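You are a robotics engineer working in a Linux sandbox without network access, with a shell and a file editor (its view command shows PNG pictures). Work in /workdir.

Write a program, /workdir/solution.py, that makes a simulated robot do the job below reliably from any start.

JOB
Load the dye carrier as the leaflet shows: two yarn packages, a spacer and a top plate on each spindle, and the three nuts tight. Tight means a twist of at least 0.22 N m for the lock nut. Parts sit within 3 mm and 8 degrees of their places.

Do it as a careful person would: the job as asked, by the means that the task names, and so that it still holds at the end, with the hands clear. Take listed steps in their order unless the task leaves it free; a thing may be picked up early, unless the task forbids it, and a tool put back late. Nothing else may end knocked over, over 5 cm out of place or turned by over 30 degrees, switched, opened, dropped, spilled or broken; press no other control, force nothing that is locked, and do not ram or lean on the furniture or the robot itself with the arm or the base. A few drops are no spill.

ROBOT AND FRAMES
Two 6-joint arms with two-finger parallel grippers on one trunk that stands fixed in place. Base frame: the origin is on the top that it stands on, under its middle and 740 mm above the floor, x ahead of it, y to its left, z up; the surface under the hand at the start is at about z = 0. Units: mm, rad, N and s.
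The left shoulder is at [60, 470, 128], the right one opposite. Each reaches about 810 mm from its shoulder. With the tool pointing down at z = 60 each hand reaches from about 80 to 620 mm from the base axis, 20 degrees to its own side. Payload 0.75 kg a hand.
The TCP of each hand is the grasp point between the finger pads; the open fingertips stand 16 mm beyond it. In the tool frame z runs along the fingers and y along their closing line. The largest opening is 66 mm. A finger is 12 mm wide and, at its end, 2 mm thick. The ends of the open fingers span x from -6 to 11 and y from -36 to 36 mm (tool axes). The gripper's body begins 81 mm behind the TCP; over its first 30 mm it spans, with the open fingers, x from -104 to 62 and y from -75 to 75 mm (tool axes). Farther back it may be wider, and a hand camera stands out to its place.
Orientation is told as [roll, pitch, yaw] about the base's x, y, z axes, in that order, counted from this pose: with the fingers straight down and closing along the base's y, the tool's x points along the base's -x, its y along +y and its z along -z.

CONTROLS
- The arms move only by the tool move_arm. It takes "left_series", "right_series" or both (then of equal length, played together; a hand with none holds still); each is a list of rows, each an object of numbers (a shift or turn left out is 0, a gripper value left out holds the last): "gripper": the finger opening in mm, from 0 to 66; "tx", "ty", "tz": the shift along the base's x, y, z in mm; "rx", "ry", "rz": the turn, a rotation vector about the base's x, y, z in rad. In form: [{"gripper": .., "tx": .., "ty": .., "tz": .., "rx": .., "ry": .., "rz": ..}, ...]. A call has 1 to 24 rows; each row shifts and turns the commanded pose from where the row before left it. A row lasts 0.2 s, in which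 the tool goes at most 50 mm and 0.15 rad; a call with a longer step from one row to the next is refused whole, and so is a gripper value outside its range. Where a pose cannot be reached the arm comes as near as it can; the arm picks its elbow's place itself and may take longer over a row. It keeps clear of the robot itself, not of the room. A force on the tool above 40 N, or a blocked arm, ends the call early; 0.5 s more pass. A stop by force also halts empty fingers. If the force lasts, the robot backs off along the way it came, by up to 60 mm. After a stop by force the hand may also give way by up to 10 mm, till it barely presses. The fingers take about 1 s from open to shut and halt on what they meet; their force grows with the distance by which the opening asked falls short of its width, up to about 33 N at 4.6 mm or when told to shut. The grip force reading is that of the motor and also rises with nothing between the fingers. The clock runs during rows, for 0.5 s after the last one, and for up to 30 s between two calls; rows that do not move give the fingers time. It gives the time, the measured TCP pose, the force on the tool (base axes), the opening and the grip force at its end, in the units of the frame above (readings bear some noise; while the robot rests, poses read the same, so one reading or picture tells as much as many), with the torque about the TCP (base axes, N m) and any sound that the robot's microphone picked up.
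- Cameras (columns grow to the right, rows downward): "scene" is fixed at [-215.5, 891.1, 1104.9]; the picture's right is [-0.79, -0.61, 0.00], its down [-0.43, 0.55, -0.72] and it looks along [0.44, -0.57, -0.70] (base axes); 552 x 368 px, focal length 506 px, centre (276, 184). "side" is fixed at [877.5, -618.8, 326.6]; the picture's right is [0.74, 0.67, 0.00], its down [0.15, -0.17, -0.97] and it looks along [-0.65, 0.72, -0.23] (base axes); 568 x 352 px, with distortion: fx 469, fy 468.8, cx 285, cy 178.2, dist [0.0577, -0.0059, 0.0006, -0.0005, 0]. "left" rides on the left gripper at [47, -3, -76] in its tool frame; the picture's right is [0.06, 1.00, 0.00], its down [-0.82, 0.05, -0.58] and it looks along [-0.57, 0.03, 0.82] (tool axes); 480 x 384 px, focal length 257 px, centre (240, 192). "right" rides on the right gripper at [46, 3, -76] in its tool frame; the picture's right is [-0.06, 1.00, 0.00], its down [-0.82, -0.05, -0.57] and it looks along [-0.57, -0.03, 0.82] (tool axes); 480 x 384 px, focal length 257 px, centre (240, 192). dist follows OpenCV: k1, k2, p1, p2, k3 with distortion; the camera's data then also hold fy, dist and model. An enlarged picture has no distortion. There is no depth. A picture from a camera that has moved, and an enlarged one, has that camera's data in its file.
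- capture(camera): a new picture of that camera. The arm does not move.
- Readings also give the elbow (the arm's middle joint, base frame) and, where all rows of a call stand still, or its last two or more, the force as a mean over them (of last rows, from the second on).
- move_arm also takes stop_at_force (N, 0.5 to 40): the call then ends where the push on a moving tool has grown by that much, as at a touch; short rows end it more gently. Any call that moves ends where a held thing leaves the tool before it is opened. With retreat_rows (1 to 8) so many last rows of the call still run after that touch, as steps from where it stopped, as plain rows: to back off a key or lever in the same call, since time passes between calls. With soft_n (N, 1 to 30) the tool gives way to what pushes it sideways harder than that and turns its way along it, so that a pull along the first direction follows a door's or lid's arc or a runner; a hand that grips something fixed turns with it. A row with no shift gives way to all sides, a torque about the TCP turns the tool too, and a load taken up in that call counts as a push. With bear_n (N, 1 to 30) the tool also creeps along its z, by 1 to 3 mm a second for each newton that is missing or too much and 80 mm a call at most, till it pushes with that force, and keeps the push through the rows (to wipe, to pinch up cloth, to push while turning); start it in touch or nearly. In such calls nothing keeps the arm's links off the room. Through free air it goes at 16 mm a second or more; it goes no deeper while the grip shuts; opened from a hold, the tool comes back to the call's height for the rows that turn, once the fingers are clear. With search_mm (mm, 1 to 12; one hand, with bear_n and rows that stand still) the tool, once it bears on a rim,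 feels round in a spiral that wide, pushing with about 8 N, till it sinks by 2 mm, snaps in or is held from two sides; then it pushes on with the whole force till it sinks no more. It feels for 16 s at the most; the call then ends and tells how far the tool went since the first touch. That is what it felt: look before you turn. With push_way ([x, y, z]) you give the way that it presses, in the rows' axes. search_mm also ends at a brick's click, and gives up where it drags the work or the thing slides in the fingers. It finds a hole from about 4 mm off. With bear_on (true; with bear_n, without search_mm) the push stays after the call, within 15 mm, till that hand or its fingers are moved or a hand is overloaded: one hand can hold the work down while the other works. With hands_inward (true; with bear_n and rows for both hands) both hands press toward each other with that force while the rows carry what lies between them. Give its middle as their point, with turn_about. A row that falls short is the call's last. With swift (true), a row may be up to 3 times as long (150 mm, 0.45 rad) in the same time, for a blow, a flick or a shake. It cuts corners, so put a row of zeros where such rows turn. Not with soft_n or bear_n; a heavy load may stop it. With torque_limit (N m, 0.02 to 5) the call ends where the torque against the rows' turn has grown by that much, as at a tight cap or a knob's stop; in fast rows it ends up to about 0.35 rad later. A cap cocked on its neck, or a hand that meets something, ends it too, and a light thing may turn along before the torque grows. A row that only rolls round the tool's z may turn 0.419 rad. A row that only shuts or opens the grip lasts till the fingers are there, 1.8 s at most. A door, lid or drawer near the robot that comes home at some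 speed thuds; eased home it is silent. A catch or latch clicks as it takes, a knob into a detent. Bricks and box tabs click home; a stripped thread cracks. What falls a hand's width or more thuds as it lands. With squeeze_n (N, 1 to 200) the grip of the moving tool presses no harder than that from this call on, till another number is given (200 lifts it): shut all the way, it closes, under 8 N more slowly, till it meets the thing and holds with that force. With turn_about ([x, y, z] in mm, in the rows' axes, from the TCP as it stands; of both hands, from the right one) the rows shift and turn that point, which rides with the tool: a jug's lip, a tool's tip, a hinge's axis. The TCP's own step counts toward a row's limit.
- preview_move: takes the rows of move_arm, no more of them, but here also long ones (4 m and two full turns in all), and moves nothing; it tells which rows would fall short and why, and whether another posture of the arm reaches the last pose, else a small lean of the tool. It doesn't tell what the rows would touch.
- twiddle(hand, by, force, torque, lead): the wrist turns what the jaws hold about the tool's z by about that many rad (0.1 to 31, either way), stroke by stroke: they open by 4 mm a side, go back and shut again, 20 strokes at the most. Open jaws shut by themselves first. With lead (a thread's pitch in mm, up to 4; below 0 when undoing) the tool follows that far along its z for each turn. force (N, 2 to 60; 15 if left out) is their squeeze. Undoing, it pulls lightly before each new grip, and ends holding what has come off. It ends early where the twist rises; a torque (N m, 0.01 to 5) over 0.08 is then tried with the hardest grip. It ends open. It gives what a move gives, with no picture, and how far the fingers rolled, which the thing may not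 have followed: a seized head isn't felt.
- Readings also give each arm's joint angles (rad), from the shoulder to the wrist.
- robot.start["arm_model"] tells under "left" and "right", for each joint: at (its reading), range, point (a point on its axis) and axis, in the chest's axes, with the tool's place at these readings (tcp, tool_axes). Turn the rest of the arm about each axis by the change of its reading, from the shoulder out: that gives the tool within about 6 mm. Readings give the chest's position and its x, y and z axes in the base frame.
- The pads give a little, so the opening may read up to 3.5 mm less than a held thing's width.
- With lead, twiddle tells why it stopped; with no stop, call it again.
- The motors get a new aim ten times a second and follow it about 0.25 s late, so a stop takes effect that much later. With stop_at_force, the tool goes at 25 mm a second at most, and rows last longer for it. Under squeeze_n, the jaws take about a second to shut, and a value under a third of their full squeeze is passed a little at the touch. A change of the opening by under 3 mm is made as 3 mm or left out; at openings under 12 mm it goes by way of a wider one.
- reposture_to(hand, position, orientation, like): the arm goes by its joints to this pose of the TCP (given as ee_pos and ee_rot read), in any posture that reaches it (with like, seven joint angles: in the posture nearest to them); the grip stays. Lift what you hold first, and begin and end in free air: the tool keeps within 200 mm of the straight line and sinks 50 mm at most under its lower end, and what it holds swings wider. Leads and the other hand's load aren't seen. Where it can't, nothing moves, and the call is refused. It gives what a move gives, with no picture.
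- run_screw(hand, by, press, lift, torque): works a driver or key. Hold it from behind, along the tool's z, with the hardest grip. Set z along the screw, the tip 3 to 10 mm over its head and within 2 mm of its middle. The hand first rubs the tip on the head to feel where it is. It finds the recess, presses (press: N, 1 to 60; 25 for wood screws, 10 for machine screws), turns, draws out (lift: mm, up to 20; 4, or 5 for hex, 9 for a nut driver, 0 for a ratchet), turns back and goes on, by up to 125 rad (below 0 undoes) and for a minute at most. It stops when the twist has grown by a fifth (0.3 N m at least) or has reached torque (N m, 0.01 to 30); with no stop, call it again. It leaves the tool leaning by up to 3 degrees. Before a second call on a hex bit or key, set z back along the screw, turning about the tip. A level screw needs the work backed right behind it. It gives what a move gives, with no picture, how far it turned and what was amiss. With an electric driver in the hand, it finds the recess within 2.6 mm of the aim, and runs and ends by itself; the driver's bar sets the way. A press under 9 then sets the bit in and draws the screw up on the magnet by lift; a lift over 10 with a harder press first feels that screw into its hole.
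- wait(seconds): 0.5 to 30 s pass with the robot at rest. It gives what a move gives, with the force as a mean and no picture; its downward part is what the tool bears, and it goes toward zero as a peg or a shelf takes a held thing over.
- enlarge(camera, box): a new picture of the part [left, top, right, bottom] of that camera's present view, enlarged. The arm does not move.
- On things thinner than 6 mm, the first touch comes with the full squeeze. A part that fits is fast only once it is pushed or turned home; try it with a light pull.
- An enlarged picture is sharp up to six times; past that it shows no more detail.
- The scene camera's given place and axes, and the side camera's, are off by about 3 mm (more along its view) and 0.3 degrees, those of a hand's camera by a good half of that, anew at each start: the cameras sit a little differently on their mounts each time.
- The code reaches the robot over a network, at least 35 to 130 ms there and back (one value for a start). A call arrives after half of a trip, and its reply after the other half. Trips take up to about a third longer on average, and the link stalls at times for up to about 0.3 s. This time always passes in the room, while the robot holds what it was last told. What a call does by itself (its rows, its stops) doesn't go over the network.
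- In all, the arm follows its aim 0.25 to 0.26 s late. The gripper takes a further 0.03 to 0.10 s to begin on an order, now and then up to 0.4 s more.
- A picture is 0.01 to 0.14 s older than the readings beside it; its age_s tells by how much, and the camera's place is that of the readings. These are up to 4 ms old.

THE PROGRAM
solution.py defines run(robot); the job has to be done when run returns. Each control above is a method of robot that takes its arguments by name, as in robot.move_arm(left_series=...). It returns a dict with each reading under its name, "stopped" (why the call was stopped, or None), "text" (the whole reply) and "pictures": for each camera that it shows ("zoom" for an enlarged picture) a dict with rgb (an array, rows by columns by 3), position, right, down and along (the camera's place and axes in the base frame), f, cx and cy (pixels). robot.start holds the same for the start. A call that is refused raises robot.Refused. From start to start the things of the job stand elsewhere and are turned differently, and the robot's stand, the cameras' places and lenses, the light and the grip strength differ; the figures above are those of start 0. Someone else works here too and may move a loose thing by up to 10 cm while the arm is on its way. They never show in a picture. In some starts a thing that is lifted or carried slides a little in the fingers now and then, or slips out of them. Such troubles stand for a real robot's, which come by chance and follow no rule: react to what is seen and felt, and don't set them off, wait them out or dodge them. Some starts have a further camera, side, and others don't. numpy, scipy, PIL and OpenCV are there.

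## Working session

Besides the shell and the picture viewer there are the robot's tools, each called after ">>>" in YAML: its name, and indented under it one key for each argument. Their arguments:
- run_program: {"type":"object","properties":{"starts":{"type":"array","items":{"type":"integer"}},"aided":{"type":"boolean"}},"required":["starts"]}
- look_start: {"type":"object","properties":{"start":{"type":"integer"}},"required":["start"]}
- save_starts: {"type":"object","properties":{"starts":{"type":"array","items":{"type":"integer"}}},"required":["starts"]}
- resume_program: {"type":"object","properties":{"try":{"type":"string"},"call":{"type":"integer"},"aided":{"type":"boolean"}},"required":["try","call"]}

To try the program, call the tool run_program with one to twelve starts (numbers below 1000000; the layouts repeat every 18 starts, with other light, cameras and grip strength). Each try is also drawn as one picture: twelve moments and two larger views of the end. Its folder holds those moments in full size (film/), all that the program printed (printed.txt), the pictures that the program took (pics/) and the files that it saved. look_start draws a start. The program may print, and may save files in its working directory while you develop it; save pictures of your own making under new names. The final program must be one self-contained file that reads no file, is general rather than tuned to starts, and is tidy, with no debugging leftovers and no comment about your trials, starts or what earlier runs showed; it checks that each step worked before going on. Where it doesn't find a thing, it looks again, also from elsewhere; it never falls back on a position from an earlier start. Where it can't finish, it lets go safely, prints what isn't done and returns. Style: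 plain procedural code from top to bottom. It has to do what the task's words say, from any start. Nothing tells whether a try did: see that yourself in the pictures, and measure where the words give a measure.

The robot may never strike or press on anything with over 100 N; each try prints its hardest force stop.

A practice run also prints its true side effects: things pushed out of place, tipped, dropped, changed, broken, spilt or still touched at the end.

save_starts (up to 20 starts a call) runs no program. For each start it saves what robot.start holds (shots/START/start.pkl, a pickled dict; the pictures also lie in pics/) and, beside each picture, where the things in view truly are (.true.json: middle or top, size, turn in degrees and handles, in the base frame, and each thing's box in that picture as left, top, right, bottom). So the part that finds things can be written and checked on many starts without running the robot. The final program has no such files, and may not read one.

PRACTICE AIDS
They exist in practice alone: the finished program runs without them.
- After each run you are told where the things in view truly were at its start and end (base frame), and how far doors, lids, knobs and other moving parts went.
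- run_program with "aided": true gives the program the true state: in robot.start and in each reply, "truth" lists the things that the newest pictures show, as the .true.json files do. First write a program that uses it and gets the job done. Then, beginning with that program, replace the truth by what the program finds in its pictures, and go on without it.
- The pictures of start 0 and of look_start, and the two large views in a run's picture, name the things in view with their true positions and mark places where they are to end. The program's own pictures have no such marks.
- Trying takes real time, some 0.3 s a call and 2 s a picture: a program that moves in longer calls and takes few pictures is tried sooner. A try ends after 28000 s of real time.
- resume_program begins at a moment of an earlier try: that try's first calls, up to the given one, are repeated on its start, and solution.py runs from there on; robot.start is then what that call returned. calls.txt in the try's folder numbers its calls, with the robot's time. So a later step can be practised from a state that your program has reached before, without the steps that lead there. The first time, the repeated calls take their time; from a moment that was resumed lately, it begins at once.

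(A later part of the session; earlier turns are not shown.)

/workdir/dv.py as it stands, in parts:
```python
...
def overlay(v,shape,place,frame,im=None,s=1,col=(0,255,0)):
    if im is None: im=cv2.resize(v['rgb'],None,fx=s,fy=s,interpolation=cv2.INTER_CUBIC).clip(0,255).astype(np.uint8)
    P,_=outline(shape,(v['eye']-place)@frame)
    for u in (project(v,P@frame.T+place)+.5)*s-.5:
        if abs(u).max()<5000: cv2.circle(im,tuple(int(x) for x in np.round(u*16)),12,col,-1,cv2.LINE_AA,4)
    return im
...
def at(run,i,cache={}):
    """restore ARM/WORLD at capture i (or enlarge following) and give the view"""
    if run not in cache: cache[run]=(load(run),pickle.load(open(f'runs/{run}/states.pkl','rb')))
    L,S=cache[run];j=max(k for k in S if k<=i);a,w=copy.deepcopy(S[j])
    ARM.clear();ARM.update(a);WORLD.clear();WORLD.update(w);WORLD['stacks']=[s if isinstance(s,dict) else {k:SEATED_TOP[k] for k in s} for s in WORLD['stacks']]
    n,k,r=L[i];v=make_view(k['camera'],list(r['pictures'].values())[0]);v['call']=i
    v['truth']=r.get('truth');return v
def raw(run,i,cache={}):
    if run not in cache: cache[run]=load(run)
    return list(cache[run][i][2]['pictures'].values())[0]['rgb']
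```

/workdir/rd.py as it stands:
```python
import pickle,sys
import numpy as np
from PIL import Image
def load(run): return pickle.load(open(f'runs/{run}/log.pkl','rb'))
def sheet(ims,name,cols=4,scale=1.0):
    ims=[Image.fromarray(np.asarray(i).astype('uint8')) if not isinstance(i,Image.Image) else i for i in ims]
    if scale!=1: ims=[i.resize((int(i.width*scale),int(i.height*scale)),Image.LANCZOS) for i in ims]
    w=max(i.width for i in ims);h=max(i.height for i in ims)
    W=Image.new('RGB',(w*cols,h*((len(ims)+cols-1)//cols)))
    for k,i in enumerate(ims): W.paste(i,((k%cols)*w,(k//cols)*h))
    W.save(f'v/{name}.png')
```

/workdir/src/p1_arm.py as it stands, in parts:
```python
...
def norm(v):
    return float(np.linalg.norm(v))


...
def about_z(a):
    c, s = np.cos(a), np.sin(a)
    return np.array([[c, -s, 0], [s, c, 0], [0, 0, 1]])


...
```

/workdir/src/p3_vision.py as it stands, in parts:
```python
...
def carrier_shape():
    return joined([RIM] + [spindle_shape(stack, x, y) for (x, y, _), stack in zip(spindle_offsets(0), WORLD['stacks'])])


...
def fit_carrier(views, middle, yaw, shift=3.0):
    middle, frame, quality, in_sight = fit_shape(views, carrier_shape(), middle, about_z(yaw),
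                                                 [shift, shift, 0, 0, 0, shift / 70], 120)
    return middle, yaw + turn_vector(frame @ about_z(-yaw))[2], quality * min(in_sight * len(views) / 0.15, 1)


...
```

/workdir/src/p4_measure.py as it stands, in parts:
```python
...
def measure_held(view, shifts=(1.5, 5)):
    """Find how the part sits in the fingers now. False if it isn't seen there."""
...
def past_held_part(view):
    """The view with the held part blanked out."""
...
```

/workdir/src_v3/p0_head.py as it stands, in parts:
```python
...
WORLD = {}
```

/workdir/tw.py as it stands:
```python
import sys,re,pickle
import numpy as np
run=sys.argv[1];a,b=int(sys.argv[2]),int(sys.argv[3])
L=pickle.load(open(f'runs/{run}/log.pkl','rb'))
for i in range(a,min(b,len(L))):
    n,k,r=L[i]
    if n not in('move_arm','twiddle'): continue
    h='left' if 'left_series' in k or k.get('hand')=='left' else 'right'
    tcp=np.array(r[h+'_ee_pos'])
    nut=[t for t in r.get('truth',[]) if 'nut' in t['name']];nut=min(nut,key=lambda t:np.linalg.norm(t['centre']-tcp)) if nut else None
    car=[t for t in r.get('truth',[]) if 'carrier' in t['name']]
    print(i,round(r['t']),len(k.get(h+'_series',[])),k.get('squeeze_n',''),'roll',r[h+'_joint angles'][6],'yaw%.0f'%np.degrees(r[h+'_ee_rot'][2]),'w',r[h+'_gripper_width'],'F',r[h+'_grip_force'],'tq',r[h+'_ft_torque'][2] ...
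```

```bash
cd /workdir && python3 tw.py 022_start48 614 643; python3 tw.py 022_start48 805 843; python3 tw.py 022_start41 780 814
```

```text
615 1066 22 20 roll -0.476 yaw96 w 29.1 F 19.9 tq 0.18 nut (167.0, -80.0, 175.0) car 5.0 
616 1072 21  roll -2.543 yaw-140 w 42.2 F 0.0 tq -0.01 nut (167.0, -80.0, 175.0) car 5.0 
619 1076 22 20 roll -2.468 yaw-145 w 28.6 F 18.0 tq -0.1 nut (167.0, -80.0, 175.0) car 5.0 stopped in row 4 (right hand): the torque grew by 
621 1080 10  roll -1.653 yaw167 w 41.6 F 0.0 tq 0.03 nut (167.0, -80.0, 175.0) car 5.0 
624 1084 1 200 roll -1.651 yaw167 w 28.6 F 33.0 tq 0.04 nut (167.0, -80.0, 175.0) car 4.0 
625 1085 1  roll -1.639 yaw166 w 28.6 F 33.0 tq 0.34 nut (167.0, -81.0, 175.0) car 4.0 
626 1086 1  roll -1.614 yaw164 w 28.6 F 33.5 tq 0.36 nut (167.0, -82.0, 175.0) car 4.0 
627 1087 1  roll -1.581 yaw162 w 28.6 F 33.0 tq 0.33 nut (167.0, -83.0, 175.0) car 4.0 
628 1088 1  roll -1.555 yaw161 w 28.6 F 32.4 tq 0.3 nut (167.0, -83.0, 175.0) car 4.0 
629 1088 1  roll -1.527 yaw159 w 28.6 F 32.9 tq 0.32 nut (167.0, -84.0, 175.0) car 4.0 
630 1089 1  roll -1.489 yaw157 w 28.6 F 33.3 tq 0.29 nut (167.0, -84.0, 175.0) car 4.0 
631 1090 1  roll -1.461 yaw156 w 28.5 F 33.3 tq 0.27 nut (167.0, -84.0, 175.0) car 4.0 
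632 1091 1  roll -1.431 yaw154 w 28.5 F 32.7 tq 0.25 nut (167.0, -85.0, 175.0) car 4.0 
633 1091 1  roll -1.403 yaw152 w 28.5 F 33.0 tq 0.25 nut (167.0, -85.0, 175.0) car 4.0 
634 1092 1  roll -1.365 yaw150 w 28.5 F 32.8 tq 0.28 nut (167.0, -85.0, 175.0) car 4.0 
635 1094 5  roll -1.642 yaw166 w 41.4 F 0.1 tq -0.02 nut (167.0, -85.0, 175.0) car 4.0 
638 1098 1 200 roll -1.649 yaw166 w 28.5 F 32.9 tq -0.1 nut (167.0, -85.0, 175.0) car 4.0 
639 1099 1  roll -1.644 yaw166 w 28.5 F 32.8 tq 0.35 nut (167.0, -85.0, 175.0) car 4.0 
640 1100 1  roll -1.621 yaw165 w 28.5 F 32.6 tq 0.4 nut (167.0, -86.0, 175.0) car 4.0 
641 1100 1  roll -1.592 yaw163 w 28.6 F 33.1 tq 0.42 nut (167.0, -87.0, 175.0) car 4.0 
642 1102 1 200 roll -1.562 yaw161 w 41.4 F 0.1 tq 0.01 nut (167.0, -87.0, 175.0) car 4.0 
805 1435 17 20 roll -2.923 yaw124 w 29.0 F 19.3 tq 0.04 nut (169.0, -106.0, 177.0) car 36.0 
806 1439 17  roll 2.855 yaw96 w 41.9 F 0.0 tq 0.02 nut (169.0, -106.0, 177.0) car 36.0 
809 1447 17 20 roll -2.918 yaw125 w 28.6 F 18.8 tq 0.05 nut (168.0, -78.0, 176.0) car 35.0 
810 1451 17  roll 2.859 yaw96 w 41.8 F 0.0 tq 0.02 nut (168.0, -78.0, 176.0) car 35.0 
813 1456 17 20 roll -0.483 yaw-96 w 28.8 F 17.9 tq -0.14 nut (167.0, 117.0, 175.0) car 35.0 stopped in row 13 (left hand): the torque grew by 
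815 1459 4  roll 0.103 yaw-62 w 41.8 F 0.0 tq 0.01 nut (167.0, 118.0, 175.0) car 35.0 
818 1462 1 200 roll 0.113 yaw-62 w 28.8 F 32.6 tq 0.06 nut (167.0, 118.0, 175.0) car 35.0 
819 1463 1  roll 0.096 yaw-63 w 28.8 F 33.2 tq 0.11 nut (167.0, 117.0, 175.0) car 35.0 
820 1464 1  roll 0.068 yaw-64 w 28.8 F 33.4 tq 0.18 nut (167.0, 115.0, 175.0) car 35.0 
821 1465 1  roll 0.04 yaw-66 w 28.8 F 32.6 tq 0.14 nut (167.0, 114.0, 175.0) car 35.0 
822 1465 1  roll 0.009 yaw-68 w 28.8 F 33.4 tq 0.2 nut (167.0, 112.0, 175.0) car 35.0 
823 1466 1  roll -0.017 yaw-69 w 28.8 F 33.0 tq 0.22 nut (167.0, 111.0, 175.0) car 35.0 
824 1467 1  roll -0.047 yaw-71 w 28.8 F 32.8 tq 0.18 nut (167.0, 109.0, 175.0) car 35.0 
825 1468 1  roll -0.072 yaw-72 w 28.8 F 33.2 tq 0.24 nut (167.0, 107.0, 175.0) car 35.0 
826 1468 1  roll -0.103 yaw-74 w 28.8 F 32.8 tq 0.23 nut (167.0, 106.0, 175.0) car 35.0 
827 1469 1  roll -0.131 yaw-76 w 28.8 F 32.8 tq 0.27 nut (167.0, 104.0, 175.0) car 35.0 
828 1470 1  roll -0.157 yaw-77 w 28.8 F 33.2 tq 0.3 nut (167.0, 103.0, 175.0) car 35.0 
829 1472 3  roll 0.105 yaw-62 w 41.8 F 0.1 tq -0.01 nut (167.0, 103.0, 175.0) car 35.0 
832 1475 1 200 roll 0.112 yaw-62 w 28.3 F 32.7 tq -0.05 nut (167.0, 103.0, 175.0) car 35.0 
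833 1476 1  roll 0.105 yaw-62 w 28.2 F 32.8 tq 0.24 nut (167.0, 103.0, 175.0) car 35.0 
834 1477 1  roll 0.072 yaw-64 w 28.5 F 32.5 tq 0.19 nut (167.0, 103.0, 175.0) car 35.0 
835 1478 1  roll 0.044 yaw-66 w 28.5 F 32.8 tq 0.26 nut (167.0, 102.0, 175.0) car 35.0 
836 1478 1  roll 0.014 yaw-67 w 28.5 F 32.6 tq 0.21 nut (167.0, 102.0, 175.0) car 35.0 
837 1479 1  roll -0.009 yaw-69 w 28.5 F 32.8 tq 0.3 nut (167.0, 101.0, 175.0) car 35.0 
838 1480 1  roll -0.033 yaw-70 w 28.5 F 32.5 tq 0.35 nut (167.0, 100.0, 175.0) car 35.0 
839 1481 1  roll -0.068 yaw-72 w 28.5 F 32.7 tq 0.29 nut (167.0, 100.0, 175.0) car 35.0 
840 1482 1  roll -0.091 yaw-73 w 28.5 F 33.4 tq 0.43 nut (167.0, 99.0, 175.0) car 35.0 
841 1483 1 200 roll -0.119 yaw-75 w 41.4 F 0.1 tq 0.05 nut (167.0, 98.0, 175.0) car 35.0 
842 1484 4  roll -0.122 yaw-76 w 41.4 F 0.1 tq 0.0 nut (167.0, 98.0, 175.0) car 35.0 
781 1309 9  roll -0.169 yaw55 w 41.8 F 0.1 tq -0.05 nut (167.0, 49.0, 175.0) car -92.0 
784 1312 2  roll -0.166 yaw56 w 41.8 F 0.2 tq 0.04 nut (167.0, 49.0, 175.0) car -92.0 
785 1314 4  roll -0.166 yaw56 w 41.8 F 0.1 tq 0.0 nut (167.0, 49.0, 175.0) car -92.0 
786 1315 2  roll -0.161 yaw55 w 41.8 F 0.1 tq 0.02 nut (167.0, 49.0, 175.0) car -92.0 
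787 1316 5  roll -0.168 yaw56 w 41.8 F 0.0 tq 0.02 nut (167.0, 49.0, 175.0) car -92.0 
788 1318 1 200 roll -0.168 yaw56 w 28.6 F 24.8 tq 0.05 nut (167.0, 49.0, 175.0) car -92.0 
789 1319 1  roll -0.15 yaw55 w 28.6 F 24.3 tq 0.15 nut (167.0, 49.0, 175.0) car -92.0 
790 1319 1  roll -0.119 yaw53 w 28.6 F 24.7 tq 0.27 nut (167.0, 49.0, 175.0) car -92.0 
791 1320 1  roll -0.091 yaw52 w 28.6 F 25.3 tq 0.29 nut (167.0, 48.0, 175.0) car -92.0 
792 1321 1  roll -0.059 yaw50 w 28.8 F 25.4 tq 0.24 nut (167.0, 48.0, 175.0) car -92.0 
793 1322 1  roll -0.021 yaw48 w 28.8 F 24.9 tq 0.27 nut (167.0, 47.0, 175.0) car -92.0 
794 1323 1  roll 0.012 yaw47 w 28.8 F 25.1 tq 0.25 nut (167.0, 47.0, 175.0) car -92.0 
795 1324 1  roll 0.051 yaw45 w 28.8 F 25.2 tq 0.15 nut (167.0, 46.0, 175.0) car -92.0 
796 1325 1  roll 0.087 yaw43 w 28.8 F 24.7 tq 0.2 nut (167.0, 46.0, 175.0) car -92.0 
797 1326 1  roll 0.124 yaw41 w 28.8 F 25.2 tq 0.19 nut (167.0, 46.0, 175.0) car -92.0 
798 1326 1  roll 0.157 yaw39 w 28.8 F 24.9 tq 0.13 nut (167.0, 46.0, 175.0) car -92.0 
799 1328 5  roll -0.157 yaw55 w 41.8 F 0.0 tq 0.01 nut (167.0, 46.0, 175.0) car -92.0 
802 1333 1 200 roll -0.159 yaw55 w 28.6 F 25.3 tq -0.01 nut (167.0, 46.0, 175.0) car -92.0 
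803 1333 1  roll -0.143 yaw54 w 28.6 F 24.5 tq 0.29 nut (167.0, 46.0, 175.0) car -92.0 
804 1334 1  roll -0.113 yaw53 w 28.6 F 25.3 tq 0.21 nut (167.0, 46.0, 175.0) car -92.0 
805 1335 1  roll -0.079 yaw51 w 28.6 F 24.5 tq 0.29 nut (167.0, 45.0, 175.0) car -92.0 
806 1336 1  roll -0.052 yaw50 w 28.8 F 24.8 tq 0.31 nut (167.0, 45.0, 175.0) car -92.0 
807 1337 1  roll -0.017 yaw48 w 28.8 F 24.9 tq 0.31 nut (167.0, 44.0, 175.0) car -92.0 
808 1338 1  roll 0.021 yaw46 w 28.8 F 24.6 tq 0.26 nut (167.0, 44.0, 175.0) car -92.0 
809 1339 1  roll 0.061 yaw44 w 28.8 F 25.0 tq 0.2 nut (167.0, 44.0, 175.0) car -92.0 
810 1339 1  roll 0.089 yaw43 w 28.8 F 25.0 tq 0.25 nut (167.0, 43.0, 175.0) car -92.0 
811 1340 1  roll 0.126 yaw41 w 28.8 F 25.2 tq 0.25 nut (167.0, 43.0, 175.0) car -92.0 
812 1341 1  roll 0.157 yaw39 w 28.8 F 25.2 tq 0.21 nut (167.0, 43.0, 175.0) car -92.0 
813 1342 1 200 roll 0.178 yaw38 w 41.8 F 0.1 tq 0.05 nut (167.0, 43.0, 175.0) car -92.0 
```

```bash
cd /workdir && awk '$1>=573 && $1<=665' runs/022_start51/printed.txt | grep -v -e ' seen ' -e ' flat ' | sed "s/\[('dye.*//" | cut -c1-170; echo ...; awk '$1>=915 && $1<=972' runs/022_start51/printed.txt | grep -v -e ' seen ' -e ' flat ' | sed "s/\[('dye.*//" | cut -c1-170
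```

```text
573 810   carrier [-0.3 -0.6  0. ] -0.09 0.51
573 810   fit nut [398.94 -54.97 183.  ] [-0.05  0.03  1.  ] 0.62 1.00
573 810 TIGHTEN {'hand': 'right', 'index': 0, 'tilt': np.float64(0.4188790204786391), 'heading': np.float64(0.8726646259971648), 'span': np.float64(0.6816148963552024)}
578 820   carrier [-0.11  4.14  0.  ] 0.39 0.49
578 820   fit nut [486.24  -1.45 183.37] [0. 0. 1.] 0.51 1.00
581 824   carrier [0.74 1.61 0.  ] 0.60 0.44
581 824   fit nut [486.87   0.74 183.52] [0. 0. 1.] 0.46 0.99
584 829   carrier [1.21 1.63 0.  ] 0.34 0.39
584 829   fit nut [488.12   2.56 183.7 ] [0. 0. 1.] 0.42 1.00
584 829   offset [-1.69 -0.95  1.27] 
585 835   stroke -0.68 [-6.08  7.13 -6.9 ] 0.07 [ -4.4  -9.1 -16. ] 26.70
586 839   stroke 0.69 [-5.77  0.03 -7.63] -0.04 [3.5 2.9 2. ] 41.80
588 840   carrier [1.02 4.65 0.  ] 0.81 0.30
588 840   fit nut [489.89   7.68 183.87] [ 0. -0.  1.] 0.38 0.95
588 840   offset [-12.61  -1.11  -7.68] 
588 840   offset [-12.61  -1.11  -7.68] 
588 840   offset [-12.61  -1.11  -7.68] 
592 845   carrier [0.19 0.31 0.  ] -0.10 0.29
592 845   fit nut [490.12   7.91 183.97] [0. 0. 1.] 0.39 0.98
592 845 TIGHTEN {'hand': 'left', 'index': 0, 'tilt': np.float64(0.4188790204786391), 'heading': np.float64(5.410520681182422), 'span': np.float64(0.6816148963552024)}
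592 845 travel right 2 160.25
598 854   carrier [ -2.38 -10.26   0.  ] -3.87 0.52
598 854   fit nut [486.91  -5.89 183.27] [0. 0. 1.] 0.51 1.00
601 858   carrier [ 0.6  -1.04  0.  ] 0.76 0.46
601 858   fit nut [487.31  -6.09 183.2 ] [-0.  0.  1.] 0.46 1.00
604 862   carrier [0.71 0.4  0.  ] -0.55 0.43
604 862   fit nut [487.83  -6.07 183.15] [-0.  0.  1.] 0.40 0.99
604 862   offset [ 0.53  1.46 -0.71] 
605 865   stroke 0.16 [-1.91  1.13 -0.75] 0.00 [-2.7  1.9 -1.1] 41.60
607 866   carrier [ 0.91 -4.12  0.  ] 1.79 0.49
607 866   fit nut [488.97  -8.34 183.79] [ 0. -0.  1.] 0.55 0.75
607 866   offset [-4.25  0.4  -0.44] 
607 866   offset [-4.25  0.4  -0.44] 
607 866   offset [-4.25  0.4  -0.44] 
611 870   carrier [ 1.12 -0.35  0.  ] -0.57 0.50
611 870   fit nut [490.    -9.31 184.01] [ 0. -0.  1.] 0.57 0.73
611 870 TIGHTEN {'hand': 'right', 'index': 0, 'tilt': np.float64(0.4188790204786391), 'heading': np.float64(0.8726646259971648), 'span': np.float64(0.6816148963552024)}
611 870 travel left 2 33.01
617 880   carrier [-4.27  6.46  0.  ] 0.63 0.48
617 880   fit nut [486.2   -2.16 183.05] [0. 0. 1.] 0.49 1.00
620 883   carrier [0.5  0.38 0.  ] 0.14 0.45
620 883   fit nut [486.72  -1.62 183.24] [0. 0. 1.] 0.44 0.99
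623 887   carrier [0.36 0.75 0.  ] -0.02 0.44
623 887   fit nut [487.04  -0.84 183.33] [-0.  0.  1.] 0.41 0.99
623 887   offset [-2.25 -1.16 -2.52] 
624 893   stroke -0.69 [ 0.59  4.49 -0.63] 0.06 [ 0.3 -1.7 -9.3] 28.80
625 897   stroke 0.68 [-0.18  0.73 -0.69] -0.02 [1.4 1.1 2. ] 41.80
627 898   carrier [-0.21  1.98  0.  ] 0.41 0.42
627 898   fit nut [487.2    1.32 182.91] [0. 0. 1.] 0.45 0.99
627 898   offset [-2.71  1.95  1.35] 
629 901   offset [ 0.51 -3.24  4.48] 
630 907   stroke -0.69 [3.14 5.76 3.34] -0.03 [-1.2 -5.6 -5.3] 28.80
631 911   stroke 0.68 [0.34 1.57 1.22] -0.03 [0.1 0.4 2.4] 41.80
633 912   carrier [0.7  0.63 0.  ] 0.29 0.43
633 912   fit nut [487.63   2.   182.8 ] [0. 0. 1.] 0.42 1.00
633 912   offset [-0.4   0.89  1.81] 
634 918   stroke -0.68 [-3.38  1.29 -0.49] 0.01 [  1.8  -0.7 -11.9] 26.90
635 922   stroke 0.68 [-4.68  1.   -9.71] -0.00 [2.7 2.2 2. ] 41.80
637 923   carrier [1.49 2.45 0.  ] 1.49 0.37
637 923   fit nut [489.23   6.26 182.92] [0. 0. 1.] 0.39 0.93
637 923   offset [-8.53 -0.59 -8.06] 
637 923   offset [-8.53 -0.59 -8.06] 
637 923   offset [-8.53 -0.59 -8.06] 
641 928   carrier [0.39 0.59 0.  ] 0.41 0.35
641 928   fit nut [489.52   7.   183.18] [0. 0. 1.] 0.40 0.79
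641 928 TIGHTEN {'hand': 'left', 'index': 0, 'tilt': np.float64(0.4188790204786391), 'heading': np.float64(5.410520681182422), 'span': np.float64(0.6816148963552024)}
641 928 travel right 2 197.38
647 939   carrier [-1.06 -6.12  0.  ] -2.75 0.48
647 939   fit nut [488.19  -1.63 182.34] [0. 0. 1.] 0.51 1.00
650 943   carrier [ 0.47 -0.71  0.  ] 0.31 0.48
650 943   fit nut [488.52  -1.95 182.08] [-0. -0.  1.] 0.44 0.99
653 948   carrier [ 0.56 -3.05  0.  ] 3.20 0.40
653 948   fit nut [488.71  -1.64 182.37] [-0.  0.  1.] 0.41 1.00
653 948   offset [1.46 0.53 0.58] 
654 956   stroke -0.68 [ 0.59 -0.97  0.11] 0.04 [ 6.2 -5.   8.7] 28.80
655 959   stroke 0.68 [-3.85 -0.56 -6.29] 0.04 [ 6.3 -9.4  2.1] 41.80
657 960   carrier [ 0.35 -3.58  0.  ] 3.87 0.45
657 960   fit nut [488.6   -1.34 182.13] [-0. -0.  1.] 0.43 0.99
657 960   offset [-3.65 -0.26 -6.12] 
659 964   offset [2.17 0.4  0.63] 
660 969   stroke -0.68 [ 3.31 -0.92  4.01] 0.08 [-4.9  2.8 -2.8] 28.80
661 973   stroke 0.68 [-1.1  -1.22 -0.57] 0.01 [ 5.8 -7.7  1.8] 41.80
663 974   carrier [-0.21  0.57  0.  ] -0.47 0.47
663 974   fit nut [488.35  -1.2  181.91] [-0.  0.  1.] 0.45 1.00
663 974   offset [-0.75 -0.35  1.05] 
664 982   stroke -0.68 [ 4.8  -2.13  4.75] 0.12 [-1. -1.  0.] 28.60
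665 985   stroke 0.68 [-0.04  1.92  0.23] 0.03 [  7.4 -11.2   2.5] 41.80
...
916 1421   twist 0.19 [-0.12 -0.19  0.2 ] [ 0.2 -0.9 -0.5] 28.60 [-0.86 -1.2  -0.61]
917 1421   twist 0.12 [-0.08 -0.09  0.12] [ 5.3 -3.5  1. ] 28.50 [ 0.02 -0.9   0.22]
918 1422   twist 0.08 [0.23 0.04 0.11] [ 7.1 -8.   3. ] 28.50 [-0.44 -0.    0.21]
919 1423   twist 0.09 [0.2  0.04 0.11] [ 8.3 -8.3  1.6] 28.60 [-0.72 -0.16  0.25]
920 1424   twist 0.08 [-0.19 -0.1   0.07] [-1.5  1.6 -4.1] 28.60 [-0.69 -0.28  0.62]
921 1425   twist 0.12 [-0.1  -0.09  0.12] [-6.2  7.2 -8.9] 28.60 [-2.37 -1.12  1.09]
922 1426   twist 0.21 [-0.07 -0.13  0.22] [-3.3  4.5 -2.7] 28.60 [-2.24 -1.77  2.19]
923 1426   twist 0.24 [-0.08 -0.13  0.25] [-8.   8.6 -8.3] 28.80 [-1.76 -1.43  2.7 ]
924 1427   twist 0.20 [0.21 0.07 0.21] [-0.6  1.6 -1.8] 29.00 [-1.44 -0.67  3.63]
925 1428   twist 0.19 [-0.06 -0.08  0.2 ] [ -7.4   8.5 -13.5] 29.00 [-1.78 -1.14  3.12]
927 1430 TIGHTEN {'hand': 'left', 'index': 1, 'tilt': np.float64(0.05235987755982989), 'heading': np.float64(5.410520681182422), 'span': 2.9}
932 1439   carrier [-2.69  9.75  0.  ] -1.54 0.13
971 1480 again [433.71   6.45   0.  ] -82346955.21 0.51
971 1480 TIGHTEN {'hand': 'left', 'index': 1, 'tilt': np.float64(0.0), 'heading': np.float64(0.0), 'span': 2.9}
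```

```bash
cd /workdir && awk '$1>=138 && $1<=213' runs/022_start51/printed.txt | grep -v -e ' seen ' -e ' flat ' | cut -c1-170; echo; awk '$1>=98 && $1<=160' runs/022_start48/printed.txt | grep -v  -e ' flat ' | cut -c1-170 | grep -v -e 'seen [spn]'; python3 - <<'E'
import pickle,numpy as np
for s in (37,41,48,51):
    L=pickle.load(open(f'runs/022_start{s}/log.pkl','rb'));prev={}
    for i,(n,k,r) in enumerate(L):
        T=r.get('truth')
        if not T or n not in('capture','start'): continue
        for t in T:
            key=t['name'];c=np.array(t['centre'])
            if c[2]<40 and 'carrier' not in key:
                if all(np.linalg.norm(c-p)>4 for p in prev.setdefault(key,[])):
                    if i>45: print(s,i,key,c,t['tilt'])
                    prev[key].append(c)
E
```

```text
138 206   carrier [0.4  0.34 0.  ] 0.26 0.53
138 206   fit cotton [399.1  -56.39  90.97] [ 0.01 -0.03  1.  ] 0.49 0.83
138 206 LOAD spacer 0 13.04 right [ 416.15 -175.82   15.7 ] 33.00 1.44
142 216   fit spacer [ 416.65 -175.68   14.51] [ 0. -0.  1.] 0.64 0.99
145 218   fit spacer [ 416.54 -175.66   14.28] [0. 0. 1.] 0.61 1.00
146 221   at [-2.78  1.15 -1.47]
148 223   at [-1.73 -1.26 -0.44]
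149 225   width 44.30
152 228   fit spacer [ 414.56 -172.59   98.14] [ 0.02 -0.01  1.  ] 0.66 0.98
152 228  pick done
152 228  release 9.44 1.07 126
155 231   fit spacer [456.76 -58.76 221.16] [-0.01 -0.    1.  ] 0.70 0.94
155 231   carrier [0.2  0.33 0.  ] -0.92 0.48
156 235   creep [ -2.21  -3.44  18.89   2.82 -12.16  -7.78] [ 0.32 -1.1  -4.07]
158 236   fit spacer [486.66  -7.66 196.27] [0. 0. 1.] 0.58 1.00
158 236   tip [-0.08  1.06 -2.93] 0.59 0.97
158 236   miss [ 0.7  -2.52  6.27] 0.18
159 238   creep [ 0.41 -0.69 12.12 -3.26 -8.34  1.99] [ 0.19 -0.44 -3.65]
161 239   fit spacer [486.07  -6.06 194.46] [-0.01 -0.    1.  ] 0.57 1.00
161 239   tip [-0.13  0.36 -3.26] 0.64 1.00
161 239   miss [ 0.31 -1.23  4.46] 0.45
162 242   creep [ -2.85  -6.46 -21.23   2.25  18.99  -3.53] [-0.09 -1.7  10.59]
164 243   fit spacer [485.16  -6.39 210.22] [ 0.02 -0.01  1.  ] 0.56 0.99
164 243   tip [-0.37 -0.02 -2.39] 0.61 1.00
164 243   miss [-0.46 -1.49 20.22] 1.03
165 245   creep [ -0.33  11.08 -10.4   -4.34   6.68   2.69] [ 1.4   0.08 -3.58]
167 246   fit spacer [486.29  -4.6  194.47] [-0.04 -0.    1.  ] 0.57 1.00
167 246   tip [ 0.44 -0.35 -2.35] 0.59 1.00
167 246   miss [0.77 0.59 4.47] 2.19
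168 248   entry [1.27 1.28 0.01] [6.9 7.  1.9]
170 249   fit spacer [487.35  -4.39 177.58] [-0.04 -0.    1.  ] 0.68 0.80
170 249   entry [ 1.88  0.81 -0.41]
171 252   low [-0.31  0.08  6.47] [-3.6 -2.8  6.5] 44.20
175 256   carrier [ 1.08 -0.62  0.  ] 1.12 0.45
175 256   fit spacer [486.97  -2.97 109.35] [ 0.01 -0.08  1.  ] 0.57 0.99
213 294 again [428.79  -6.25   0.  ] -82346955.39 0.45
213 294   fit spacer [485.63  -5.45 101.31] [0.01 0.03 1.  ] 0.43 0.00
213 294   fit spacer [485.63  -5.45 101.31] [0.01 0.03 1.  ] 0.43 0.00
213 294   fit spacer [485.63  -5.45 101.31] [0.01 0.03 1.  ] 0.43 0.00
213 294   fit spacer [485.63  -5.45 101.31] [0.01 0.03 1.  ] 0.43 0.90
213 294   on spindle 101.31
213 294 LOAD spacer 1 11.97 right [ 420.97 -336.13   16.24] 36.00 4.71

 98 141   carrier [-1.08  0.19  0.  ] -0.06 0.43
 98 141   fit cotton [258.24 -44.36  91.5 ] [0.04 0.01 1.  ] 0.43 0.99
 98 141 LOAD cotton 2 13.51 left [259.19 299.64  65.93] 30.00 4.97
101 145   fit cotton [258.76 299.01  68.41] [0. 0. 1.] 0.59 1.00
104 148   fit cotton [258.74 299.01  68.45] [0. 0. 1.] 0.31 0.00
105 150  pick gone
143 187 again [205.78 -18.01   0.  ] 6229530.63 0.45
143 187   seen cotton 6 [309.63 268.48  65.26] [0. 0. 1.] 0.58
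143 187 LOAD cotton 2 13.49 left [309.63 268.48  65.26] 30.00 4.97
146 220   fit cotton [310.33 267.51  67.41] [0. 0. 1.] 0.58 1.00
149 223   fit cotton [311.12 266.65  65.67] [0. 0. 1.] 0.52 1.00
150 226   at [-0.35 -0.53  1.1 ]
151 227   width 52.80
154 230   fit cotton [313.08 267.73 151.17] [0.   0.01 1.  ] 0.64 1.00
154 230  pick done
154 230  release 10.70 -1.43 131
157 233   fit cotton [193.76  99.14 271.29] [ 0.   -0.01  1.  ] 0.64 1.00
157 233   carrier [ 0.45 -1.27  0.  ] -0.02 0.48
158 236   creep [-3.07 -3.36  7.88 -1.85 -7.66  5.84] [-1.7  -0.02 -0.83]
160 237   fit cotton [201.    38.94 247.75] [-0.  0.  1.] 0.62 1.00
160 237   tip [ 0.84 -0.21  1.96] 0.54 0.83
160 237   miss [-2.29  0.38  7.75] 0.18
41 386 top plate [ 465. -264.   12.] 0
41 386 top plate [ 465. -344.   12.] 0
41 386 lock nut [ 323. -167.   13.] 0
48 104 cotton package [296. 274.  35.] 0
51 291 polyester package [365. 170.  27.] 0
```

```bash
cd /workdir && python3 - <<'E'
import pickle,numpy as np
L=pickle.load(open(f'runs/022_start51/log.pkl','rb'))
for i in range(168,186):
    n,k,r=L[i]
    print(i,n,r.get('t'),[(t['centre'],t['tilt']) for t in r.get('truth',[]) if 'spacer' in t['name'] and t['centre'][2]>50])
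L=pickle.load(open(f'runs/022_start41/log.pkl','rb'))
for i in range(373,390):
    n,k,r=L[i]
    print(i,n,r.get('t'),r.get('right_ee_pos'),r.get('right_ft_force'),[(t['centre']) for t in r.get('truth',[]) if 'plate' in t['name']])
E
awk '$1>=373 && $1<=392' runs/022_start41/printed.txt | cut -c1-170; echo; awk '$1>=42 && $1<=128' runs/022_start41/printed.txt | grep -v -e flat -e ' seen '| cut -c1-150
```

```text
168 move_arm 248.2 [([482.0, -16.0, 177.0], 2)]
169 wait 249.3 [([482.0, -16.0, 177.0], 2)]
170 capture None [([482.0, -16.0, 177.0], 2)]
171 move_arm 251.7 [([481.0, -17.0, 134.0], 11)]
172 move_arm 252.7 [([480.0, -16.0, 97.0], 0)]
173 move_arm 254.5 [([480.0, -16.0, 97.0], 0)]
174 wait 255.6 [([480.0, -16.0, 97.0], 0)]
175 capture None [([480.0, -16.0, 97.0], 0)]
176 move_arm 257.3 [([480.0, -16.0, 97.0], 0)]
177 reposture_to 259.8 [([480.0, -16.0, 97.0], 0)]
178 wait 260.9 [([480.0, -16.0, 97.0], 0)]
179 capture None [([480.0, -16.0, 97.0], 0)]
180 reposture_to 262.4 [([480.0, -16.0, 97.0], 0)]
181 wait 263.5 [([480.0, -16.0, 97.0], 0)]
182 capture None [([480.0, -16.0, 97.0], 0)]
183 reposture_to 264.9 [([480.0, -16.0, 97.0], 0)]
184 wait 265.9 [([480.0, -16.0, 97.0], 0)]
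185 capture None [([480.0, -16.0, 97.0], 0)]
373 capture None None None [[465.0, -182.0, 12.0], [466.0, -262.0, 12.0], [466.0, -342.0, 12.0]]
374 reposture_to 572.0 [240.0, -466.0, 264.9] [-0.2, 0.4, 0.4] [[465.0, -182.0, 12.0], [466.0, -262.0, 12.0], [466.0, -342.0, 12.0]]
375 reposture_to 574.4 [430.2, -187.7, 105.6] [-4.8, -4.9, -0.1] [[465.0, -182.0, 12.0], [466.0, -262.0, 12.0], [466.0, -342.0, 12.0]]
376 move_arm 575.5 [431.5, -186.2, 106.1] [-2.9, -2.4, 0.7] [[465.0, -182.0, 12.0], [466.0, -262.0, 12.0], [466.0, -342.0, 12.0]]
377 wait 576.6 [431.7, -185.9, 106.2] [-2.4, -3.5, 0.3] [[465.0, -182.0, 12.0], [466.0, -262.0, 12.0], [466.0, -342.0, 12.0]]
378 capture None None None [[465.0, -182.0, 12.0], [466.0, -262.0, 12.0], [466.0, -342.0, 12.0]]
379 move_arm 578.6 [463.7, -189.1, 51.4] [-4.8, -3.9, 0.8] [[465.0, -182.0, 12.0], [466.0, -262.0, 12.0], [466.0, -342.0, 12.0]]
380 wait 579.8 [464.0, -188.9, 51.7] [-3.8, -3.9, 0.7] [[465.0, -182.0, 12.0], [466.0, -262.0, 12.0], [466.0, -342.0, 12.0]]
381 capture None None None [[465.0, -182.0, 12.0], [466.0, -262.0, 12.0], [466.0, -342.0, 12.0]]
382 move_arm 582.7 [462.3, -190.8, 24.9] [1.8, 1.1, 2.8] [[465.0, -182.0, 12.0], [466.0, -262.0, 12.0], [466.0, -342.0, 12.0]]
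383 move_arm 583.8 [462.1, -190.8, 24.4] [0.6, 0.9, 6.6] [[465.0, -184.0, 12.0], [466.0, -262.0, 12.0], [466.0, -342.0, 12.0]]
384 move_arm 585.8 [460.8, -190.0, 104.2] [0.3, 0.1, -4.1] [[465.0, -185.0, 92.0], [465.0, -264.0, 12.0], [465.0, -344.0, 12.0]]
385 wait 587.0 [461.3, -189.6, 105.2] [-0.4, 0.9, -3.7] [[466.0, -185.0, 93.0], [465.0, -264.0, 12.0], [465.0, -344.0, 12.0]]
386 capture None None None [[466.0, -185.0, 93.0], [465.0, -264.0, 12.0], [465.0, -344.0, 12.0]]
387 reposture_to 588.8 [326.8, -100.4, 232.3] [-0.3, 0.5, -5.0] [[330.0, -93.0, 220.0], [465.0, -264.0, 12.0], [465.0, -344.0, 12.0]]
388 wait 589.9 [326.1, -100.0, 232.9] [-0.9, 0.4, -5.6] [[329.0, -93.0, 221.0], [465.0, -264.0, 12.0], [465.0, -344.0, 12.0]]
389 capture None None None [[329.0, -93.0, 221.0], [465.0, -264.0, 12.0], [465.0, -344.0, 12.0]]
373 564   carrier [-0.52 -0.51  0.  ] -0.02 0.51
373 564   fit polyester [395.11  46.76 146.69] [ 0.03 -0.02  1.  ] 0.63 1.00
373 564 LOAD plate 0 3.01 right [ 470.5  -182.57   18.7 ] 30.00 0.00
378 577    flat 0.76 0.76 [0.01 0.01 1.  ]
378 577   fit plate [ 469.57 -184.98   16.5 ] [0. 0. 1.] 0.76 1.00
381 580    flat 0.73 0.74 [0.01 0.01 1.  ]
381 580   fit plate [ 469.23 -184.87   17.74] [0. 0. 1.] 0.73 1.00
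382 583   at [-0.67 -1.   -0.38]
383 584   width 23.10
386 587   fit plate [ 469.59 -187.44   99.43] [0.01 0.   1.  ] 0.66 0.90
386 587  pick done
386 587  release 0.70 0.74 159
389 590   fit plate [333.3  -94.94 226.78] [ 0.03 -0.    1.  ] 0.66 0.99
389 590   carrier [0.57 1.02 0.  ] -0.54 0.58
390 594   creep [ 0.48  4.14 -6.82 -2.86  3.73  4.35] [0.83 0.72 0.26]
392 595   fit plate [378.99 -50.45 201.95] [-0.    0.01  1.  ] 0.61 0.95
392 595   tip [-0.1   0.14 -0.4 ] 0.57 1.00
392 595   miss [0.42 0.89 7.95] 0.74

 42  43 cal (array([ 1.9 ,  0.04, -0.11, -5.15, -0.05,  0.7 ]), array([0.24, 0.13, 1.17]), np.float64(-0.00036833955577477985)) (array([ 0.38, -0.17, 
 42  43 carrier (array([415.17,  -7.35,   0.  ]), np.float64(-76164598.63141328)) 131 1265
 42  43 LOAD cotton 0 20.57 left [230.93 271.24  62.96] 36.00 2.62
 45  77   fit cotton [231.58 271.04  63.29] [-0.25  0.01  0.97] 0.61 1.00
 48  80   fit cotton [231.55 271.03  62.98] [-0.25  0.01  0.97] 0.62 1.00
 49  82   at [ 1.04  2.24 -0.34]
 50  84   width 50.80
 53  87   fit cotton [231.14 271.51 148.17] [-0.27  0.03  0.96] 0.68 1.00
 53  87  pick done
 53  87  release 14.73 -1.27 146
 57  93   fit cotton [360.02   3.35 272.97] [0.   0.01 1.  ] 0.69 1.00
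 57  93   carrier [1.37 4.46 0.  ] -4.58 0.41
 58  96   creep [-2.35  3.52  6.71  5.44 -1.4   4.34] [-0.66  0.08 -4.97]
 60  98   fit cotton [374.9  -44.32 243.98] [ 0.   -0.01  1.  ] 0.61 1.00
 60  98   tip [-0.82  1.05  0.52] 0.14 1.00
 60  98   miss [-1.07  0.56  3.98] 0.58
 61 100   creep [ 1.84  2.23 -2.83  1.6   4.23  0.97] [ 1.05  0.74 -0.72]
 63 101   fit cotton [376.9  -43.56 248.16] [ 0. -0.  1.] 0.62 1.00
 63 101   tip [0.03 0.96 1.27] 0.16 1.00
 63 101   miss [0.89 0.85 8.16] 0.16
 64 103   creep [-1.16  0.9   0.27 -0.16 -1.88 -1.28] [-0.38 -0.65 -0.44]
 66 104   fit cotton [375.84 -44.44 248.25] [-0.  0.  1.] 0.60 1.00
 66 104   tip [-0.91  0.5   0.38] 0.16 1.00
 66 104   miss [-0.03 -0.2   8.25] 0.05
 67 107   entry [ 1.48 -0.86 13.89] [ 3.3 -3.7  8.4]
 69 108   fit cotton [376.31 -44.24 241.02] [-0.01  0.02  1.  ] 0.67 1.00
 70 109  release 14.06 -0.67 141
 71 111 refused left [-0.99  0.52  0.64 -0.11  1.33 -2.87] [-1.19  0.25  1.25  0.44  1.03  2.54]
 76 127   fit cotton [329.45  -9.17 268.63] [-0.   -0.01  1.  ] 0.69 1.00
 76 127   carrier [-0.36  0.64  0.  ] -0.54 0.49
 77 130   creep [ 2.34 -3.38 -2.16 -9.3   3.83 -2.79] [-0.37  0.68  2.04]
 79 132   fit cotton [375.81 -42.02 251.56] [0.01 0.01 1.  ] 0.63 1.00
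 79 132   tip [ 0.73  1.68 -1.12] 0.14 1.00
 79 132   miss [ 0.05  0.7  11.56] 0.77
 80 134   entry [ 0.52 -0.45 13.03] [ 2.1 -4.7  8.6]
 82 135   fit cotton [375.03 -42.17 240.56] [-0.01  0.03  1.  ] 0.68 1.00
 83 136  release 14.06 -0.67 141
 87 140   fit cotton [330.49  -6.93 266.88] [ 0.   -0.01  1.  ] 0.69 1.00
 87 140   carrier [-0.34  0.15  0.  ] -0.16 0.49
 88 143   creep [-0.43 -0.61  9.56  4.17 -7.06  0.88] [ 0.1   0.27 -2.59]
 90 144   fit cotton [375.11 -42.39 247.36] [-0. -0.  1.] 0.63 1.00
 90 144   tip [ 0.11  0.72 -0.17] 0.09 1.00
 90 144   miss [0.42 0.8  7.36] 0.19
 91 147   creep [ -4.02  -0.17 -11.96   3.82  11.94  -0.18] [-1.37 -0.48  3.93]
 93 148   fit cotton [373.9  -43.39 252.59] [-0. -0.  1.] 0.65 1.00
 93 148   tip [-1.19  0.08 -0.67] 0.12 1.00
 93 148   miss [-0.58 -0.31 12.59] 0.24
 94 150   entry [-0.18 -1.07 13.12] [ 2.  -6.4  8.4]
 96 151   fit cotton [373.08 -43.08 240.63] [-0.02  0.02  1.  ] 0.69 1.00
 97 153  release 14.09 -0.67 141
101 156   fit cotton [329.37  -5.52 267.24] [ 0.   -0.01  1.  ] 0.68 1.00
101 156   carrier [-0.62 -1.29  0.  ] 1.36 0.45
102 160   creep [ 1.77  7.72 -2.8  -4.49  3.22  0.44] [ 0.63 -0.29 -4.1 ]
104 161   fit cotton [375.62 -45.82 245.43] [ 0.01 -0.    1.  ] 0.64 1.00
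104 161   tip [ 2.72 -4.68 -0.2 ] 0.25 0.50
104 161   miss [ 0.02 -0.3   5.44] 0.57
105 163   entry [ 0.65 -0.85 12.16] [ 2.6 -7.1  4.7]
107 164   fit cotton [375.22 -45.01 240.87] [-0.    0.02  1.  ] 0.69 1.00
108 166  release 13.90 -1.37 141
108 166 travel left 2 37.08
109 168 refused left [-1.14  0.51  0.74  0.36  1.25  2.68] [-0.91  0.23  1.27 -0.27  1.01 -2.58]
114 183   fit cotton [364.6   14.54 269.04] [-0.  0.  1.] 0.70 1.00
114 183   carrier [ 0.24 -4.17  0.  ] 4.34 0.45
115 187   creep [-1.1  -3.15  8.14  3.26 -3.56 -2.36] [-0.5   0.64 -1.19]
117 188   fit cotton [377.19 -51.95 248.21] [ 0. -0.  1.] 0.63 1.00
117 188   tip [-0.51 -0.11 -0.96] 0.66 1.00
117 188   miss [-0.9   0.66  8.21] 0.15
118 190   creep [-1.69  4.34 -8.26  1.38  6.19 -0.37] [-0.56 -0.89 -0.02]
120 192   fit cotton [378.18 -52.77 248.77] [-0. -0.  1.] 0.61 1.00
120 192   tip [ 0.29  0.17 -0.4 ] 0.65 1.00
120 192   miss [-0.1  -0.33  8.77] 0.18
121 194   entry [ 0.15 -1.21 -0.36] [ 6.1 -8.5  1.6]
123 195   fit cotton [378.   -53.51 228.32] [0. 0. 1.] 0.69 1.00
123 195   entry [-0.39 -1.49  0.32]
124 198   low [0.87 0.76 5.74] [-1.4  5.9  5.5] 50.60
128 202   carrier [-0.14  0.47  0.  ] -0.10 0.57
128 202   fit cotton [377.89 -52.1   92.21] [ 0.   -0.01  1.  ] 0.48 0.76
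128 202 LOAD cotton 1 28.41 left [410.13 367.64  66.85] 39.00 4.71
```

```bash
cd /workdir && cat > /tmp/t.py <<'E'
from dv import *
ims=[]
for i in (57,76,114):
    v=at('022_start41',i);measure_held(v);w=past_held_part(v);m,y=WORLD['carrier']
    im=overlay(v,carrier_shape(),m,about_z(y),s=1.3)
    r=[fit_carrier([w],m,y,s) for s in (0.5,1.5,3,7)]
    print(i,[(np.round(a-m,1)[:2],round(np.degrees(b-y),1),round(q,2)) for a,b,q in r])
    im=overlay(v,carrier_shape(),r[2][0],about_z(r[2][1]),im=im,s=1.3,col=(255,0,0))
    ims.append(im)
L=load('022_start41');ims.append(cv2.resize(raw('022_start41',60),(624,499)))
sheet(ims,'s',2)
E
PYTHONPATH=$PYTHONPATH:/workdir python3 /tmp/t.py
```

```text
57 [(array([ 0.4, -0. ]), np.float64(-0.1), np.float64(0.38)), (array([ 0.5, -0.1]), np.float64(-0.0), np.float64(0.38)), (array([1.4, 4.5]), np.float64(-4.6), np.float64(0.41)), (array([1.4, 4.6]), np.float64(-4.7), np.float64(0.41))]
76 [(array([-0.4,  0.3]), np.float64(-0.2), np.float64(0.49)), (array([-0.4,  0.5]), np.float64(-0.5), np.float64(0.49)), (array([-0.4,  0.6]), np.float64(-0.5), np.float64(0.49)), (array([-1.2, -4.9]), np.float64(4.9), np.float64(0.48))]
114 [(array([0.9, 0.3]), np.float64(-0.1), np.float64(0.39)), (array([1.2, 0.6]), np.float64(-0.4), np.float64(0.39)), (array([ 0.2, -4.2]), np.float64(4.3), np.float64(0.45)), (array([ 0.2, -4.2]), np.float64(4.4), np.float64(0.45))]
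```

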